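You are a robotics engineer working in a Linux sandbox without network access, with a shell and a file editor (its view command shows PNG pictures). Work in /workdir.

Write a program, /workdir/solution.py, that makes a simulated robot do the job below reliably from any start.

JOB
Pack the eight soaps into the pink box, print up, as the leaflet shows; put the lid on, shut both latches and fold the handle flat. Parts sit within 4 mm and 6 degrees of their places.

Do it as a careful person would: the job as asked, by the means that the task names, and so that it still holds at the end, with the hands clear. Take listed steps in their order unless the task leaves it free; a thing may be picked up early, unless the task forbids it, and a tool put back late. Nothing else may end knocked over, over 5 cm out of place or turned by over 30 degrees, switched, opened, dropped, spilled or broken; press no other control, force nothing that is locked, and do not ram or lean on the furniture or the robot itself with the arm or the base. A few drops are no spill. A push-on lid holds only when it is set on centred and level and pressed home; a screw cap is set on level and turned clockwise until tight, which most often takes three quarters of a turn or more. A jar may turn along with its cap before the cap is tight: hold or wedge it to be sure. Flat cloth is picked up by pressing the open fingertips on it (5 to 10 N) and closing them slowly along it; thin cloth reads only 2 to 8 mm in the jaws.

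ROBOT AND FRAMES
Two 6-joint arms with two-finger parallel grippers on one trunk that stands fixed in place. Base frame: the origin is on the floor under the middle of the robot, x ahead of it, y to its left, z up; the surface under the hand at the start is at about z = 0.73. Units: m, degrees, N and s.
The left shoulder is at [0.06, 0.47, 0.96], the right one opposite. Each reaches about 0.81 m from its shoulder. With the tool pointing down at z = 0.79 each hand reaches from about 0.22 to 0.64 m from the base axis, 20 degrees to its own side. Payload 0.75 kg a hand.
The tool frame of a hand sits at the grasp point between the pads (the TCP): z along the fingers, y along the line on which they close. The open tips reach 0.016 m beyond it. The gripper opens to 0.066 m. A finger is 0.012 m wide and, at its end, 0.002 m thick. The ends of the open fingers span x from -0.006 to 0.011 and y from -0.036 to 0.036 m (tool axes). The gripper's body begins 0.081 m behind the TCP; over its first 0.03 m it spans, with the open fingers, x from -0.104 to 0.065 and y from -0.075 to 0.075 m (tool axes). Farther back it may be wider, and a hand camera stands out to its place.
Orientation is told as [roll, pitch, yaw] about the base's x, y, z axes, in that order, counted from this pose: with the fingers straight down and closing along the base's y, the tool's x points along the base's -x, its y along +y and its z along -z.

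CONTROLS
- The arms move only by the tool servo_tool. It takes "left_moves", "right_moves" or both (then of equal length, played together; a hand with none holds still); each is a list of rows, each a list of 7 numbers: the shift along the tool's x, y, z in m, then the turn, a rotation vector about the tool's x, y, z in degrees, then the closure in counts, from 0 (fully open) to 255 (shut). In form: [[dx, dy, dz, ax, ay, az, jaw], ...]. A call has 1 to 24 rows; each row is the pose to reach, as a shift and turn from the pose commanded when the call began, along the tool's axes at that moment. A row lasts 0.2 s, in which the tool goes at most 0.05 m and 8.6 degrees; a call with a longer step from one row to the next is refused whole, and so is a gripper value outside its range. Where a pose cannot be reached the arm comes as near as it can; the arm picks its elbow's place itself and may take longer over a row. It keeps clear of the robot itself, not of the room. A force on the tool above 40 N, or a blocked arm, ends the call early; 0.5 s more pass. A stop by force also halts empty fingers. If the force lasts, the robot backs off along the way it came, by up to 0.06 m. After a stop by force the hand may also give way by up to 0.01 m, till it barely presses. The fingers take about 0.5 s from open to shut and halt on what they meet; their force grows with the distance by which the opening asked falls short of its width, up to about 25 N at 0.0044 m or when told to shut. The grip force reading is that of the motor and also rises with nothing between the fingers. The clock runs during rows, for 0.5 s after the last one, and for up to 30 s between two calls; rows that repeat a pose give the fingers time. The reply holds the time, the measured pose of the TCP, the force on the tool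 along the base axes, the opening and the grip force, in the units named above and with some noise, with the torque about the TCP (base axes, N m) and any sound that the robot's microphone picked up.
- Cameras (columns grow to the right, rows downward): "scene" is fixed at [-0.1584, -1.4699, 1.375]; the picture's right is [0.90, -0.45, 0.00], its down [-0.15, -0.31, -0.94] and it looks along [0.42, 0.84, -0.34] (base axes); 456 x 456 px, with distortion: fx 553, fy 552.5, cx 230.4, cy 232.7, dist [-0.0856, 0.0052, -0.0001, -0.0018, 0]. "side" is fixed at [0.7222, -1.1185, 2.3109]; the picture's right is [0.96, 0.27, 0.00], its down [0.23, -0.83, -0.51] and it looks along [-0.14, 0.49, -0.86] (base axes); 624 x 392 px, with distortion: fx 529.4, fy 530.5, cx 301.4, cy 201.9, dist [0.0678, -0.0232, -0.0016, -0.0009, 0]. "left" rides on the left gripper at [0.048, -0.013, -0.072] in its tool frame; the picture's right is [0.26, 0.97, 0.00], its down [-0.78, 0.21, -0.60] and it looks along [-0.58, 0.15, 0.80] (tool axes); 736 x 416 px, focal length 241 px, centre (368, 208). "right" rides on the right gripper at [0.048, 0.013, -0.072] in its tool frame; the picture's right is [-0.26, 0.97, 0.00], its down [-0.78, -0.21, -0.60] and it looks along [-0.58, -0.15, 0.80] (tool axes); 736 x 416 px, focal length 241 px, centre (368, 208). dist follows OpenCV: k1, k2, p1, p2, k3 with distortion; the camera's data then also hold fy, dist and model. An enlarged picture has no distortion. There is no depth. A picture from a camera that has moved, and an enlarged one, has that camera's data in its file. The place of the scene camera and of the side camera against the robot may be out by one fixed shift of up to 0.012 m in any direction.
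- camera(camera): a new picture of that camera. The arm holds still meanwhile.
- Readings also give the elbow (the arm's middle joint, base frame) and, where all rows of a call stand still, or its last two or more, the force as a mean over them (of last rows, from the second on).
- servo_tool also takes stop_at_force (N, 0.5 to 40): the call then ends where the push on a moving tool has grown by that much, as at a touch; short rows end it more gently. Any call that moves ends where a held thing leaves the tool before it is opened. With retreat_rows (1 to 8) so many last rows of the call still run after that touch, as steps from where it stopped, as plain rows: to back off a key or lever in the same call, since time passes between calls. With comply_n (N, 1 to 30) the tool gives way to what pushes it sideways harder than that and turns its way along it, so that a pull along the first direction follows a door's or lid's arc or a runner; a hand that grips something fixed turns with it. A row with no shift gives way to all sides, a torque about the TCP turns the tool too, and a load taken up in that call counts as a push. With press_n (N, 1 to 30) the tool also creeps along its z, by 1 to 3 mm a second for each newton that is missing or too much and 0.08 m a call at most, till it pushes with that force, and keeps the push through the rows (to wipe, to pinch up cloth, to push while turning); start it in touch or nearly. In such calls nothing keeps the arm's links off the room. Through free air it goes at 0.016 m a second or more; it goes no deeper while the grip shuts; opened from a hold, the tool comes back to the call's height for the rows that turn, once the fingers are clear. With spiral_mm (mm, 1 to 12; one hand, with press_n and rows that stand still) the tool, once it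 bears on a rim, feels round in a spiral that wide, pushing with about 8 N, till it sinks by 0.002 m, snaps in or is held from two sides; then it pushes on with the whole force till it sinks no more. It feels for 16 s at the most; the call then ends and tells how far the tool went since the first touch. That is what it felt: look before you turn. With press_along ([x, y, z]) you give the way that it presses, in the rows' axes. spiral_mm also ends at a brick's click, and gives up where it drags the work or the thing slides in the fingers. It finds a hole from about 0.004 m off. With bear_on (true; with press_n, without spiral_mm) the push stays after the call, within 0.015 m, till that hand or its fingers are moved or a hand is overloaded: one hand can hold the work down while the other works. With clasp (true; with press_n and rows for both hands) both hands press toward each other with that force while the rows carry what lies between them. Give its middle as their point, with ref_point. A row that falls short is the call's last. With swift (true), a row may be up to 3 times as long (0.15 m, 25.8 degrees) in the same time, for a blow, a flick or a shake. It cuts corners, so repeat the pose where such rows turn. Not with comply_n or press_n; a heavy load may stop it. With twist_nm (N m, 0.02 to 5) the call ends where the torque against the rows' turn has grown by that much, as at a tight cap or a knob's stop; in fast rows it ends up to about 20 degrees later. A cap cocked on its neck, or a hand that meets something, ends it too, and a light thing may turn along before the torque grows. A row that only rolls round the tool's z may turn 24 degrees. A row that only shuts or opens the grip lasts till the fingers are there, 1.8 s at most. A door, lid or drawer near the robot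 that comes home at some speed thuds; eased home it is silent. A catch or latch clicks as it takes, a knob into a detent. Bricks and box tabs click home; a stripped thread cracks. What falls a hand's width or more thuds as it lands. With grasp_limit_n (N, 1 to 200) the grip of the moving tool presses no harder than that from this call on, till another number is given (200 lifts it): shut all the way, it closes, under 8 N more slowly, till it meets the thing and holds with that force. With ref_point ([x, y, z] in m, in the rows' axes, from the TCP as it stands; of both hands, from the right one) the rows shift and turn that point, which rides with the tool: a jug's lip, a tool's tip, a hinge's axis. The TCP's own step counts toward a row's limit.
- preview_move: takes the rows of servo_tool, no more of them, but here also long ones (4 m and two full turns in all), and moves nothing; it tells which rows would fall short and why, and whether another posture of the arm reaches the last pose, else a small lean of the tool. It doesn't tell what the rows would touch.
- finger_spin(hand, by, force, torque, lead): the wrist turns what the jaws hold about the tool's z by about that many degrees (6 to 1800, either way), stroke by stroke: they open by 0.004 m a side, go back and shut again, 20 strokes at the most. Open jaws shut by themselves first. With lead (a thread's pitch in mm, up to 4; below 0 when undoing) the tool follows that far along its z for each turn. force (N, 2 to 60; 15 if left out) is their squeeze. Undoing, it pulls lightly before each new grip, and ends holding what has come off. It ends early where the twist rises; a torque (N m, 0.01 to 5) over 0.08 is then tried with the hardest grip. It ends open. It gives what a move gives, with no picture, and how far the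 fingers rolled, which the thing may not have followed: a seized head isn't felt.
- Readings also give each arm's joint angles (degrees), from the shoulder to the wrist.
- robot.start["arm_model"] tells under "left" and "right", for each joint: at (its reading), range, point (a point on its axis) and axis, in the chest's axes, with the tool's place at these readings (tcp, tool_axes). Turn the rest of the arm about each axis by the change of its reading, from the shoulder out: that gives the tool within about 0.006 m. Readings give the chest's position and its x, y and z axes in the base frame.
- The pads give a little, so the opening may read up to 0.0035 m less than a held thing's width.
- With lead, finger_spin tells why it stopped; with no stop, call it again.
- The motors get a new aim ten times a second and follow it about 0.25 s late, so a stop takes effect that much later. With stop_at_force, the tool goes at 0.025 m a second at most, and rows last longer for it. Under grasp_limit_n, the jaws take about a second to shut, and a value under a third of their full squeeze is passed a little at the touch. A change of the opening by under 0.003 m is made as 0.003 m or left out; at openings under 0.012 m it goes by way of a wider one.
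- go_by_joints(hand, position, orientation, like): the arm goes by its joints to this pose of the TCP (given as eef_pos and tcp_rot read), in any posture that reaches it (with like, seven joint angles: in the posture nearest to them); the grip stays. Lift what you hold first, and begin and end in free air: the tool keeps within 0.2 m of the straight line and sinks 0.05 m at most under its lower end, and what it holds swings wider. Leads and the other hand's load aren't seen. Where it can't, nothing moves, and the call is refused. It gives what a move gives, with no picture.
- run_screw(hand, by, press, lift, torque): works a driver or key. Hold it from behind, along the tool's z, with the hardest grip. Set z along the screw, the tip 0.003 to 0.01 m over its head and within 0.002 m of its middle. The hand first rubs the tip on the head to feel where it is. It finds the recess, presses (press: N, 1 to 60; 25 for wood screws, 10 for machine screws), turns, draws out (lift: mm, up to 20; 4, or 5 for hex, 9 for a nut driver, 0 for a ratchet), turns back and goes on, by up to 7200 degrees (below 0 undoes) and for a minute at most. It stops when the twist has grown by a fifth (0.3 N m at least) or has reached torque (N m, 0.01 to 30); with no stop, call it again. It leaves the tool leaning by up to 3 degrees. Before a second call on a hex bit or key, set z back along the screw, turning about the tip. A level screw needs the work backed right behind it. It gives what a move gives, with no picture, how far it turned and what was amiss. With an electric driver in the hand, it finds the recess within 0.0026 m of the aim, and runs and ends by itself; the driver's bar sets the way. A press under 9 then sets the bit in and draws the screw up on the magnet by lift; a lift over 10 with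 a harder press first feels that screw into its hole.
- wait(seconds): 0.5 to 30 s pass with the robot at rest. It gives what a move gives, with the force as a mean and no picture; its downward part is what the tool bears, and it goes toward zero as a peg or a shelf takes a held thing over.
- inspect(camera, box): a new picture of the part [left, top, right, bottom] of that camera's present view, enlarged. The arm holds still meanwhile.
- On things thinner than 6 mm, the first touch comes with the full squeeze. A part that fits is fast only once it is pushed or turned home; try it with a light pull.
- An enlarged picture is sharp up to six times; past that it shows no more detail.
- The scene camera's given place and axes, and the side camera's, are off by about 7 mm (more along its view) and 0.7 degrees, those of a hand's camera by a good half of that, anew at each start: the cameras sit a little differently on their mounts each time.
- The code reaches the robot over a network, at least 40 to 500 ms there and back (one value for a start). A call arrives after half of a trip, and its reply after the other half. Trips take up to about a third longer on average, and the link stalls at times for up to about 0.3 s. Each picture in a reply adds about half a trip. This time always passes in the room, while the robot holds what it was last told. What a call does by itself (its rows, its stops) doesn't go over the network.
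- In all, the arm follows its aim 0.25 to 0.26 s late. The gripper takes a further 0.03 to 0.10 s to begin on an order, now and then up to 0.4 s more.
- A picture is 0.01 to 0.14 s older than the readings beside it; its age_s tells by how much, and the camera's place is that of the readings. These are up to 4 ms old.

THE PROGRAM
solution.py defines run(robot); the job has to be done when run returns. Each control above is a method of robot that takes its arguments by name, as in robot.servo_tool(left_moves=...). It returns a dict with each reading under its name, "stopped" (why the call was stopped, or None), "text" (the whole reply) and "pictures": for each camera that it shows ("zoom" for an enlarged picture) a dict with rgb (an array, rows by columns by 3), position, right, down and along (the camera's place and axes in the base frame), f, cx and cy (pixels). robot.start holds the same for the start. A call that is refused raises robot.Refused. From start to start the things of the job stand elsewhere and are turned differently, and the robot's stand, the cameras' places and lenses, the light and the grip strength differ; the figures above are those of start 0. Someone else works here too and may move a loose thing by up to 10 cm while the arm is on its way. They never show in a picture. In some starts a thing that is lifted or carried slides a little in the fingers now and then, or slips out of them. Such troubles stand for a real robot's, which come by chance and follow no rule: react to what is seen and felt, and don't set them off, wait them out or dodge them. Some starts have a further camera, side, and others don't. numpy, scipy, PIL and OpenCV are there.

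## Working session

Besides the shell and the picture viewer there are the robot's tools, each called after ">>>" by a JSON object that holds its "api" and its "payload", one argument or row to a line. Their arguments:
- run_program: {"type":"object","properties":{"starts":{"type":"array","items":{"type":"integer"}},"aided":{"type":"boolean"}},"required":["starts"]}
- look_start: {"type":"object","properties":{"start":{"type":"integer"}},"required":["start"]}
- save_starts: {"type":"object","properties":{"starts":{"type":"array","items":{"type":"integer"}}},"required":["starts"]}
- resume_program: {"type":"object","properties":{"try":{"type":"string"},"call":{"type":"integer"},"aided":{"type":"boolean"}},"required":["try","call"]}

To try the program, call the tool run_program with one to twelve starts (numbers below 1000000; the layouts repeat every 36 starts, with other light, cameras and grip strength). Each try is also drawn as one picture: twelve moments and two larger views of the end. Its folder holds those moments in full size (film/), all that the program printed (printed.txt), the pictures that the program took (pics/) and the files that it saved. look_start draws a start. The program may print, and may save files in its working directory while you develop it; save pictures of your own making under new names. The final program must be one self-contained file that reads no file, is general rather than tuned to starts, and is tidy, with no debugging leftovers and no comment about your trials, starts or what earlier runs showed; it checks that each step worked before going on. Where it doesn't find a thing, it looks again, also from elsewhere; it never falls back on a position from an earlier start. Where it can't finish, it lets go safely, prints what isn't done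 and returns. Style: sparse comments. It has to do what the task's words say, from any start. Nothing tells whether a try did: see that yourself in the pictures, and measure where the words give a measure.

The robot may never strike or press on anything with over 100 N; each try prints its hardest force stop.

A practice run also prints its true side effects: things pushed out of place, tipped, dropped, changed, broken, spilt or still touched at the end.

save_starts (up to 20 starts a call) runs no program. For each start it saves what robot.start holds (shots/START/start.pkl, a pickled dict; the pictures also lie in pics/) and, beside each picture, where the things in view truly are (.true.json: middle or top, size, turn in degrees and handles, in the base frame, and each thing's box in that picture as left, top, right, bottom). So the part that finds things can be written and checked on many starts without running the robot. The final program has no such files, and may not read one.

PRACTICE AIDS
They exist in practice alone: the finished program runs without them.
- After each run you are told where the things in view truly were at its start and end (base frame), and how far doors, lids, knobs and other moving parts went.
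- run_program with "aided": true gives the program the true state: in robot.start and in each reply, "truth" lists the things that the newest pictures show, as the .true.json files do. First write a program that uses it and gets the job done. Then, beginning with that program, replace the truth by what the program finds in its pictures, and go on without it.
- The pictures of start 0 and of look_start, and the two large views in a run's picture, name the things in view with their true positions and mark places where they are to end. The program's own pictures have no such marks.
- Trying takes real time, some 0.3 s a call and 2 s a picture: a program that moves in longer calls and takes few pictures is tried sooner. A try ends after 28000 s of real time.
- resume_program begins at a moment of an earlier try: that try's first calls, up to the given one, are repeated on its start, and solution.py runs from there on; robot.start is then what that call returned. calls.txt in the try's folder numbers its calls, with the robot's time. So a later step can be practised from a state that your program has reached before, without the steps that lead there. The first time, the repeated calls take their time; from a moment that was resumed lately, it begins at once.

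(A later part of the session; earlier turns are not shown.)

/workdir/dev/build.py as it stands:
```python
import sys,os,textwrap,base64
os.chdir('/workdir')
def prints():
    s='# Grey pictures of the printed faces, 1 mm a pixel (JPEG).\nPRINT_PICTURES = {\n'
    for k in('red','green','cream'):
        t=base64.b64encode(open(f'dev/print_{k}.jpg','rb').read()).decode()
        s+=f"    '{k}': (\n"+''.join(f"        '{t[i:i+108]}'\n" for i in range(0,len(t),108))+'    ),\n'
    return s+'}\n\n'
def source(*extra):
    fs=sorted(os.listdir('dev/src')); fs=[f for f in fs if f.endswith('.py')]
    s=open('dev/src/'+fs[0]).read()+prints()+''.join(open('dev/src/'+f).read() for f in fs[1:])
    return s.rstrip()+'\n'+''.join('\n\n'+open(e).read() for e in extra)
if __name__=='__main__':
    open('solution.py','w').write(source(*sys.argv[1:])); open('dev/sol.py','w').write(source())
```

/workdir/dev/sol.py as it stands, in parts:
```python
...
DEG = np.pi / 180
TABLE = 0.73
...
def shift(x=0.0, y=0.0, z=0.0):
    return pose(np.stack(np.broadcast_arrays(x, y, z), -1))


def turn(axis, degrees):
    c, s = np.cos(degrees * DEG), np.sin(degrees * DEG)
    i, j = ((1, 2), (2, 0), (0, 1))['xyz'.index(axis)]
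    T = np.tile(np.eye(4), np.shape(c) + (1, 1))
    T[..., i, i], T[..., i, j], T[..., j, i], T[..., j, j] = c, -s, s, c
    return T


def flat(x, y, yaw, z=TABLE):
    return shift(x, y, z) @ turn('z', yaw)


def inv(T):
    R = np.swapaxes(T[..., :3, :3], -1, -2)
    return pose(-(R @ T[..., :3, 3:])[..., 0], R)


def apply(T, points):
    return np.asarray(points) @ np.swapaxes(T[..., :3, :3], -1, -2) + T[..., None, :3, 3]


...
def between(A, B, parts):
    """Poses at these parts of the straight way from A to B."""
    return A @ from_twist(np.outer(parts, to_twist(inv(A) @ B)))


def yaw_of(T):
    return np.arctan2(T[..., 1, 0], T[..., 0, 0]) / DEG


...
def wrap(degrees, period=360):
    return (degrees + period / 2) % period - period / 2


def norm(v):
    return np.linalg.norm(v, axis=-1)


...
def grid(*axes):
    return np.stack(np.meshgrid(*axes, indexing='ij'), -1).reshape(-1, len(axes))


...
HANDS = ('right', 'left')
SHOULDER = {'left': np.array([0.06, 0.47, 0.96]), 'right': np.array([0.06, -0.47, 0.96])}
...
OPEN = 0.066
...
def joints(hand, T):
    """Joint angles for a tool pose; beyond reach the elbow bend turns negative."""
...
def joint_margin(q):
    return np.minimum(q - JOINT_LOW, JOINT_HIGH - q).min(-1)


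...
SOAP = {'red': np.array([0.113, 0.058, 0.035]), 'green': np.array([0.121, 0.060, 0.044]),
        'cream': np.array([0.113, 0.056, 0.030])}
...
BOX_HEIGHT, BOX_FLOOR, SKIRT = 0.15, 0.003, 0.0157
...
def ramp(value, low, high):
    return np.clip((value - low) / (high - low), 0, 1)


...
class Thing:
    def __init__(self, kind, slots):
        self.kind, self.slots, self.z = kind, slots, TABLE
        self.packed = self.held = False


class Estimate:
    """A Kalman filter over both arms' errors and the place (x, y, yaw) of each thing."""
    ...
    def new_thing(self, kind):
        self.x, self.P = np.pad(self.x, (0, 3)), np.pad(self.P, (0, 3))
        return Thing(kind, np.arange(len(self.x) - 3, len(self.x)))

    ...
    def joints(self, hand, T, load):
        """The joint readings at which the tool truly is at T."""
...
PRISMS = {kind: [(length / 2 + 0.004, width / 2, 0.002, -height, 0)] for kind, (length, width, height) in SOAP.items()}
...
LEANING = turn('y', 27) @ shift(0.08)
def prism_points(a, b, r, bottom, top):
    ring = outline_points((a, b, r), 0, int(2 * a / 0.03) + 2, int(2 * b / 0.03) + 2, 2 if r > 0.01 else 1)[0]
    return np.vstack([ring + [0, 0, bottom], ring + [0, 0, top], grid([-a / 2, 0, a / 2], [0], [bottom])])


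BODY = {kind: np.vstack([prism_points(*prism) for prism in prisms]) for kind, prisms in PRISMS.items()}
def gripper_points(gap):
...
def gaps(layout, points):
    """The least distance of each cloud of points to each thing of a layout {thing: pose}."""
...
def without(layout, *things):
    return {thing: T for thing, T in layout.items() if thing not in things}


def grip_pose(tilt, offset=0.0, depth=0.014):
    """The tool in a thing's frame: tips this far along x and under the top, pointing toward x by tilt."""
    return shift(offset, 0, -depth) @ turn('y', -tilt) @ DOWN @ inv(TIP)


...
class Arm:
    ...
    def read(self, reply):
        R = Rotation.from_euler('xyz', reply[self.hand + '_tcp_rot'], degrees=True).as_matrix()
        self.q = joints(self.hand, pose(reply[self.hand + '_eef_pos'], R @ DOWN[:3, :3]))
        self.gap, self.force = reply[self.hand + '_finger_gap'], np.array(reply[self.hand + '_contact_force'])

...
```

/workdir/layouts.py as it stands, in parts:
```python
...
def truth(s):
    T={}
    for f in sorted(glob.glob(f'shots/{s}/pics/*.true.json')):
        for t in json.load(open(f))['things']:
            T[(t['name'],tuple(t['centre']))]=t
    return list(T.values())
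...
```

```bash
cd /workdir; python - <<'EOF'
s=open('dev/src/d_room.py').read()
s=s.replace("""    return np.vstack([ring + [0, 0, bottom], ring + [0, 0, top], grid([-a / 2, 0, a / 2], [0], [bottom])])""",
"""    inner = grid(*(np.linspace(-c, c, int(2 * c / 0.05) + 2)[1:-1] for c in (a, b)), [bottom])
    return np.vstack([ring + [0, 0, bottom], ring + [0, 0, top], inner])""")
open('dev/src/d_room.py','w').write(s)
s=open('dev/src/c_world.py').read()
s=s.replace("""        self.kind, self.slots, self.z = kind, slots, TABLE
        self.packed = self.held = False""","""        self.kind, self.slots = kind, slots
        self.z = self.table_z = TABLE + (SOAP[kind][2] if kind in SOAP else 0)
        self.found = self.known = self.packed = False""")
open('dev/src/c_world.py','w').write(s)
EOF
cat > dev/src/f_plan.py <<'EOF'
# ---------------------------------------------------------------- making room and bringing things into reach

HOVER = shift(0, 0, 0.045)
WORK_Y = (-0.86, 0.4)
EFFORT = {'red': 3, 'green': 3, 'cream': 3, 'lid': 4, 'box': 7, 'leaflet': np.inf}


class Hold:
    """A way to take hold of a thing: to carry it, to drag it by its top, or to slide it by its rim."""

    def __init__(self, how, hand, grip, cost, opening=OPEN):
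        self.how, self.hand, self.grip, self.cost, self.opening = how, hand, grip, cost, opening
        self.points = gripper_points(opening)


class Move:
    def __init__(self, thing, hold, goal, cost, blockers, volume):
        self.thing, self.hold, self.goal, self.cost = thing, hold, goal, cost
        self.blockers, self.volume = blockers, volume


def either_way(how, hands, grips, opening=OPEN):
    return [Hold(how, hand, turn('z', flip) @ grip, cost, opening)
            for hand in hands for grip, cost in grips for flip in (0, 180)]


SOAP_HOLDS = either_way('carry', HANDS, [(grip_pose(tilt, offset, 0.017), 1 + tilt / 60 - 20 * offset)
                                         for tilt, offset in ((0, 0), (15, 0), (30, 0), (40, -0.012))])
LID_HOLDS = either_way('carry', ['right'], [(shift(z=0.055) @ grip_pose(tilt, 0, 0.016), 1 + tilt / 30)
                                            for tilt in (0, 12, 25)], 0.04)
BOX_HOLDS = either_way('slide', ['right'], [(shift(x, y, BOX_HEIGHT) @ grip_pose(tilt, 0, 0.014), 1 + tilt / 40 + 5 * abs(x))
                                            for x in (-0.06, 0, 0.06) for y in (-0.09, 0.09) for tilt in (0, 20)], 0.045)


def drag_holds(T):
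    holds = []
    for hand, tilt, aside in itertools.product(HANDS, (15, 30, 44), (0, -25, 25)):
        away = T[:3, 3] - SHOULDER[hand]
        yaw = np.arctan2(away[1], away[0]) / DEG - yaw_of(T) + aside
        holds.append(Hold('drag', hand, turn('z', yaw) @ grip_pose(tilt, -0.006, 0),
                          2.5 + tilt / 60 + abs(aside) / 100, 0.02))
    return holds


class Planner:
    def __init__(self, estimate, layout, front):
        self.estimate, self.layout, self.front = estimate, layout, front

    def holds(self, thing):
        if thing.kind in SOAP:
            return SOAP_HOLDS + drag_holds(self.layout[thing])
        return LID_HOLDS if thing.kind == 'lid' else BOX_HOLDS

    def reach_cost(self, hand, tools):
        """For each row of tool poses: nothing if well within reach, endless if not all are reached."""
        cost = np.full(len(tools), np.inf)
        near = (joints(hand, tools)[..., 2] > -6).all(1) & (tools[..., 0, 3] > 0.22).all(1)
        if near.any():
            q = self.estimate.joints(hand, tools[near], 0.2)
            margin = np.minimum(joint_margin(q) - 2, q[..., 2] - 15).min(1)
            smooth = (np.ptp(q[..., 3:], axis=1) < 170).all(1) | (tools.shape[1] < 3)
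            cost[near] = np.where((margin > 0) & smooth, 0.5 * ramp(-margin, -15, 0), np.inf)
        return cost

    def holding(self, hold, ways, others):
        """Cost and things in the way of the gripper, for each row of the thing's poses."""
        tools = ways @ hold.grip
        if hold.how == 'carry':
            tools = np.concatenate([tools, HOVER @ tools], 1)
        cost, blocked = self.reach_cost(hold.hand, tools), np.zeros((len(ways), len(others)), bool)
        fine = np.isfinite(cost)
        if fine.any():
            points = apply(tools[fine, :ways.shape[1]], hold.points).reshape(fine.sum(), -1, 3)
            room = gaps(others, points)
            blocked[fine] = room < [0.003 if thing.kind in SOAP else 0.007 for thing in others]
            cost[fine] += 0.5 * ramp(-room.min(1), -0.015, 0)
        return cost, blocked

    def gripping(self, places, holds, others, fixed=()):
        """Cost of, things in the way of, and choice of the best of these holds at each place."""
        costs, blocks = zip(*(self.holding(hold, places[:, None], others) for hold in holds))
        costs = np.array(costs) + np.array([[hold.cost] for hold in holds])
        best = (costs + self.effort(np.array(blocks), others, fixed)).argmin(0)
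        each = np.arange(len(places))
        return costs[best, each], np.array(blocks)[best, each], best

    @staticmethod
    def effort(blocked, others, fixed):
        return np.where(blocked, [np.inf if thing in fixed else EFFORT[thing.kind] for thing in others], 0).sum(-1)

    def places(self, thing, xs, ys, yaws):
        places = flat(*grid(xs, ys, yaws).T, thing.table_z)
        a, b = PRISMS[thing.kind][0][:2]
        feet = apply(places, grid([-a, a], [-b, b], [0]) * 0.75)
        return places[(feet[..., 0].min(1) > self.front) & (feet[..., 1].min(1) > WORK_Y[0])
                      & (feet[..., 1].max(1) < WORK_Y[1])]

    def moves(self, thing, holds, goals, cost=0.0, blocked=False, fixed=()):
        """The best moves to any of these goals, one for each set of things in the way."""
        here, others, body = self.layout[thing], without(self.layout, thing), BODY[thing.kind]
        if not len(goals):
            return []
        room = gaps(others, apply(goals, body))
        cost = cost + 0.6 * ramp(-room.min(1), -0.03, -0.01) + norm(goals[:, :2, 3] - here[:2, 3])
        blocked = blocked | (room < 0.01)
        usable = np.isfinite(cost + self.effort(blocked, others, fixed))
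        goals, cost, blocked, found, swept = goals[usable], cost[usable], blocked[usable], {}, None
        for hold in holds if len(goals) else []:
            start_cost, start_blocked = self.holding(hold, here[None, None], others)
            if not np.isfinite(start_cost + self.effort(start_blocked, others, fixed))[0]:
                continue
            if hold.how == 'carry':
                ways, in_way = goals[:, None], blocked | start_blocked
            else:
                if swept is None:
                    swept = np.stack([between(here, goal, np.linspace(0, 1, 9)) for goal in goals])
                    room = np.min([gaps(others, apply(swept[:, i], body)) for i in range(1, 9)], 0)
                    brushed = room < np.minimum(0.008, gaps(others, apply(here, body)) - 0.001)
                ways, in_way = swept[:, ::2], blocked | brushed
            way_cost, way_blocked = self.holding(hold, ways, others)
            in_way = in_way | way_blocked
            total = cost + hold.cost + start_cost + way_cost + self.effort(in_way, others, fixed)
            if hold.how == 'drag':
                total += np.where(np.abs(wrap(yaw_of(goals) - yaw_of(here))) < 1, 0, np.inf)
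            for i in np.argsort(total)[:60]:
                blockers = tuple(itertools.compress(others, in_way[i]))
                if total[i] < (found[blockers].cost if blockers in found else np.inf):
                    way = np.stack([here, goals[i]]) if hold.how == 'carry' else swept[i]
                    volume = np.concatenate([apply(way @ hold.grip, hold.points), apply(way, body)], 1)
                    found[blockers] = Move(thing, hold, goals[i], total[i], blockers, volume.reshape(-1, 3))
        return sorted(found.values(), key=lambda move: move.cost)

    def nearby(self, thing):
        x, y, yaw = *self.layout[thing][:2, 3], yaw_of(self.layout[thing])
        steps = np.array([-0.2, -0.16, -0.125, -0.095, -0.07, -0.045, -0.02, 0, 0.02, 0.045, 0.07, 0.1, 0.14, 0.2])
        if thing.kind in SOAP:
            return self.places(thing, x + steps[:-3], y + steps, [yaw])
        return self.places(thing, x + steps[1:-2:2], y + steps[1::2], yaw + np.array([0, -25, 25, -60, 60]))

    def clearing(self, thing, pending=()):
        """Moves that take a thing out of the way of the pending moves, to where it can be taken again."""
        goals, others = self.nearby(thing), without(self.layout, thing)
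        if thing.kind in SOAP:
            spread_out = self.places(thing, np.arange(0.27, 0.6, 0.04), np.arange(-0.75, 0.4, 0.04), [0, 90])
            goals = np.concatenate([goals, spread_out])
        for move in pending:
            volume = move.volume[move.volume[:, 2] < thing.table_z + PRISMS[thing.kind][-1][-1] + 0.03]
            volume = np.unique(np.round(volume / 0.008), axis=0) * 0.008
            if len(goals) and len(volume):
                goals = goals[gaps({thing: np.eye(4)}, apply(inv(goals), volume))[:, 0] > 0.018]
        if not len(goals):
            return []
        later = {**others, **{move.thing: move.goal for move in pending if move.thing.kind == 'box'}}
        fixed = [move.thing for move in pending]
        if thing.kind == 'box':
            return self.moves(thing, BOX_HOLDS, goals, fixed=fixed)
        cost, blocked, _ = self.gripping(goals, SOAP_HOLDS if thing.kind in SOAP else LID_HOLDS, later, fixed)
        cost += self.effort(blocked, later, fixed + [other for other in later if other.kind == 'box'])
        return self.moves(thing, self.holds(thing), goals, cost - 1, fixed=fixed)

    def first_step(self, moves, pending=()):
        """The best of these moves if its way is free, else a move that helps to free it."""
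        for move in moves[:4 if not pending else 2]:
            if not move.blockers:
                return move
            for blocker in move.blockers if len(pending) < 3 else ():
                step = self.first_step(self.clearing(blocker, (*pending, move)), (*pending, move))
                if step:
                    return step
        return None

    def taking(self, thing, holds, fixed):
        """The move, without a goal, of picking a thing up where it lies."""
        here, others = self.layout[thing], without(self.layout, thing)
        cost, blocked, choice = self.gripping(here[None], holds, others, fixed)
        cost, hold = (cost + self.effort(blocked, others, fixed))[0] - 1, holds[choice[0]]
        blockers = tuple(itertools.compress(others, blocked[0]))
        return [Move(thing, hold, None, cost, blockers, apply(here @ hold.grip, hold.points))] if cost < np.inf else []

    def toward_pick(self, soaps, holds, fixed):
        """The next move toward picking up one of these soaps with one of these holds."""
        moves = [move for soap in soaps for move in self.taking(soap, holds, fixed)]
        if all(move.blockers for move in moves):
            for soap in soaps:
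                others = without(self.layout, soap)
                goals = np.concatenate([self.nearby(soap), self.places(
                    soap, np.arange(0.27, 0.47, 0.02), np.arange(-0.12, 0.13, 0.02), np.arange(0, 360, 30))])
                cost, blocked, _ = self.gripping(goals, holds, others, fixed)
                moves += self.moves(soap, self.holds(soap), goals, cost - 1, blocked, fixed)
                if not self.taking(soap, SOAP_HOLDS, list(others)):
                    for move in self.clearing(soap):
                        move.cost += 1.5
                        moves += [move] if move.hold.how == 'drag' and not set(move.blockers) & set(fixed) else []
        return self.first_step(sorted(moves, key=lambda move: move.cost))

    def stranded(self, soap, box, place):
        """Whether the box, standing at this place, would keep both arms from a soap."""
        tall = {thing: T for thing, T in self.layout.items() if thing is soap or thing.kind == 'leaflet'}
        alone = Planner(self.estimate, {**tall, box: place}, self.front)
        return not (alone.taking(soap, SOAP_HOLDS, [box])
                    or any(not move.blockers for move in alone.clearing(soap)))

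    def toward_box_place(self, box, goals, cost):
        """The next move toward having the box at the best of these places."""
        moves = self.moves(box, BOX_HOLDS, goals, cost)[:4]
        for move in moves:
            stranded = tuple(thing for thing in self.layout if thing.kind in SOAP and thing not in move.blockers
                             and self.stranded(thing, box, move.goal))
            move.blockers, move.cost = stranded + move.blockers, move.cost + 5 * len(stranded)
        return self.first_step(sorted(moves, key=lambda move: move.cost))


EOF
python dev/build.py
cat > dev/t_plan.py <<'EOF'
import sys,pickle,time; sys.path[:0]=['/workdir/dev','/workdir']
from sol import *; from layouts import truth
KIND={35:'red',44:'green',30:'cream'}
def world(s):
    E=Estimate(); L={}
    for t in truth(s):
        k={'soap pack':KIND.get(round(t.get('size',[0,0,0])[2]*1000)),'storage box':'box','soap box lid':'lid'}.get(t['name'])
        if k: th=E.new_thing(k); L[th]=flat(t['centre'][0]+.008,t['centre'][1],t['yaw'],th.z)
    front=min(apply(T,BODY[t.kind][:20] if t.kind=='box' else BODY[t.kind])[:,0].min() for t,T in L.items())
    back=max(apply(T,BODY[t.kind])[:,0].max() for t,T in L.items() if T[1,3]>-.1)
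    L[E.new_thing('leaflet')]=flat(back+.012,.16,0)@LEANING
    return E,L,front
if __name__=='__main__':
  for s in map(int,sys.argv[1:]):
    E,L,front=world(s); box=[t for t in L if t.kind=='box'][0]; log=[]; t0=time.time()
    def do(m):
        log.append(f'{m.thing.kind[0]}:{m.hold.how[0]}{m.hold.hand[0].upper()}'+(f'({m.goal[0,3]:.2f},{m.goal[1,3]:.2f},{yaw_of(m.goal):.0f})' if m.thing.kind in('box','lid') else '')); L[m.thing]=m.goal
    ok=True
    for i in range(10):
        P=Planner(E,L,front); g=P.places(box,np.arange(.38,.53,.02),np.arange(-.34,-.21,.02),[80,90,100,-80,-90,-100])
        m=P.toward_box_place(box,g,12*norm(g[:,:2,3]-[.45,-.28])+np.abs(wrap(yaw_of(g)-90,180))/20)
        if m is None: ok=False; log.append('NOBOX'); break
        do(m)
        if m.thing is box and abs(wrap(yaw_of(m.goal)-90,180))<11 and np.abs(g-m.goal).max((1,2)).min()<1e-6: break
    else: ok=False
    for k,grip in [('red',(15,.016,.013))]*2+[('green',(9,.007,.013))]+[(k,(0,0,.015)) for k in('red','red','green','cream','cream')]:
        if not ok: break
        for i in range(8):
            m=Planner(E,L,front).toward_pick([t for t in L if t.kind==k],either_way('carry',['right'],[(grip_pose(*grip),1)]),[box])
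            if m is None: ok=False; log.append('NO'+k); break
            if m.goal is None: log.append(k.upper()[0]+'!'); del L[m.thing]; break
            do(m)
        else: ok=False
    print(s,ok,f'{time.time()-t0:.0f}s',' '.join(log),flush=True)
EOF
export OMP_NUM_THREADS=1 OPENBLAS_NUM_THREADS=1; (timeout 550 python dev/t_plan.py $(seq 0 2 35) > /tmp/p0.txt 2>&1 &  timeout 550 python dev/t_plan.py $(seq 1 2 35) > /tmp/p1.txt 2>&1; wait); sort -n /tmp/p0.txt /tmp/p1.txt
```

```text
0 True 24s b:sR(0.48,-0.28,-90) R! r:cL R! g:cR G! r:cL R! r:dL R! g:cL G! c:cL C! c:dL c:cL C!
1 True 44s b:sR(0.44,-0.26,90) R! r:cL R! g:cL G! r:cL R! r:dL R! g:cL G! c:cL C! c:cL C!
2 True 16s b:sR(0.50,-0.22,-90) R! r:cL R! g:cL G! r:cL R! r:cL R! g:cR G! c:cL C! c:dL c:cL C!
3 True 25s r:cR b:sR(0.44,-0.28,90) R! R! G! r:cL R! r:cR R! g:cL G! c:cL C! c:cL C!
4 True 19s b:sR(0.46,-0.28,90) R! R! G! r:cL R! r:dL R! g:cL G! c:cL C! c:dL C!
5 True 25s b:sR(0.46,-0.28,-90) R! r:cL R! G! r:cL R! r:cL R! g:cL G! c:cL C! c:dL C!
6 True 22s b:sR(0.46,-0.28,90) R! r:cL R! G! r:cL R! r:cL R! g:cL G! c:cL C! c:cL C!
7 True 35s b:sR(0.44,-0.28,-90) R! r:cL R! g:cL G! r:cL R! r:dR R! g:dR G! c:cL C! c:cL C!
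8 True 18s b:sR(0.44,-0.28,-90) R! R! G! r:cL R! r:cL R! g:cL G! c:cL C! c:cL C!
9 True 40s b:sR(0.46,-0.30,90) R! r:cL R! g:cL G! r:cL R! r:dR R! g:cR G! c:cL C! c:cL C!
10 True 30s b:sR(0.52,-0.28,90) r:cL R! r:cL R! G! r:cR R! r:cL R! g:cL G! c:cL C! c:dL c:cL C!
11 True 41s r:cR r:dR r:cR c:cL r:dR b:sR(0.52,-0.32,90) R! R! g:cR G! r:cL R! r:cL R! g:cL G! c:cL C! c:dL c:cL C!
12 True 25s r:cR b:sR(0.46,-0.28,-90) R! R! G! r:cL R! r:cR R! g:cL G! c:cL C! c:cL C!
13 True 31s b:sR(0.44,-0.28,90) R! r:cL R! g:cL G! r:cL R! r:dL R! g:cL G! C! c:cL C!
14 True 67s b:sR(0.42,-0.32,90) r:cL R! r:cL R! G! r:cR R! r:dL R! g:cL G! c:cL C! c:cL C!
15 True 32s b:sR(0.46,-0.28,-90) R! r:cL R! G! r:dL R! r:dL R! g:cL G! c:cL C! c:dL c:cL C!
16 True 52s r:cL g:cR r:cL r:dL b:sR(0.46,-0.28,90) R! R! G! R! r:cL R! g:cL G! c:cL C! c:cL C!
17 True 35s c:cR b:sR(0.44,-0.28,-90) R! r:cL R! G! r:cL R! r:cR R! g:cL G! C! c:cL C!
18 True 30s r:cR b:sR(0.46,-0.28,90) R! R! G! r:cL R! r:cL R! g:cL G! c:cL C! c:cL C!
19 True 19s b:sR(0.46,-0.28,-90) r:cL R! r:dL R! g:cL G! r:cL R! r:dR R! g:cL G! c:cL C! c:dL c:cL C!
20 True 34s b:sR(0.44,-0.28,-90) R! r:cL R! G! r:cL R! r:cR R! g:cL G! c:cL C! c:cL C!
21 True 28s b:sR(0.46,-0.28,90) R! r:cL R! G! r:cL R! r:dL R! g:cL G! c:cL C! c:cL C!
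22 True 43s c:cR b:sR(0.48,-0.30,-90) r:cL R! r:cL R! G! r:cL R! r:cR R! g:cL G! c:cL C! c:cR C!
23 False 5s NOBOX
24 True 20s b:sR(0.50,-0.30,90) R! r:cL R! G! r:cL R! r:cL R! g:cL G! C! c:cL C!
25 False 5s NOBOX
26 True 33s b:sR(0.50,-0.30,-90) R! r:cL R! G! r:cL R! r:dL R! g:cL G! c:cL C! c:dL C!
27 True 25s r:dR b:sR(0.42,-0.26,-90) R! r:cL R! g:cL G! r:cL R! r:cL R! g:cL G! c:cL C! c:cL C!
28 False 6s NOBOX
29 True 24s b:sR(0.44,-0.28,90) R! r:cL R! G! r:cL R! r:cL R! g:cL G! c:cL C! c:cL C!
30 True 28s b:sR(0.44,-0.28,-90) R! r:cL R! G! r:cL R! r:dR r:cL R! g:cL G! c:cL C! c:cL C!
31 True 21s b:sR(0.40,-0.22,90) r:cL R! r:cL R! g:cL G! r:cL R! r:dL r:cL R! g:cL G! c:cL C! c:dL C!
32 True 24s b:sR(0.46,-0.28,90) R! r:cL R! G! r:cL R! r:dL r:cL R! g:cL G! c:cL C! c:cL C!
33 True 39s b:sR(0.46,-0.32,90) R! r:cR R! G! r:dL R! r:dR R! g:cL G! c:cL C! c:dL C!
34 True 28s b:sR(0.40,-0.22,-90) r:cL R! r:cL R! g:cL G! r:cL R! r:cL R! g:cL G! c:cL C! c:cL C!
35 True 28s r:cR b:sR(0.44,-0.28,-90) R! R! G! r:cL R! r:cL R! g:cL G! c:cL C! c:cL C!
```

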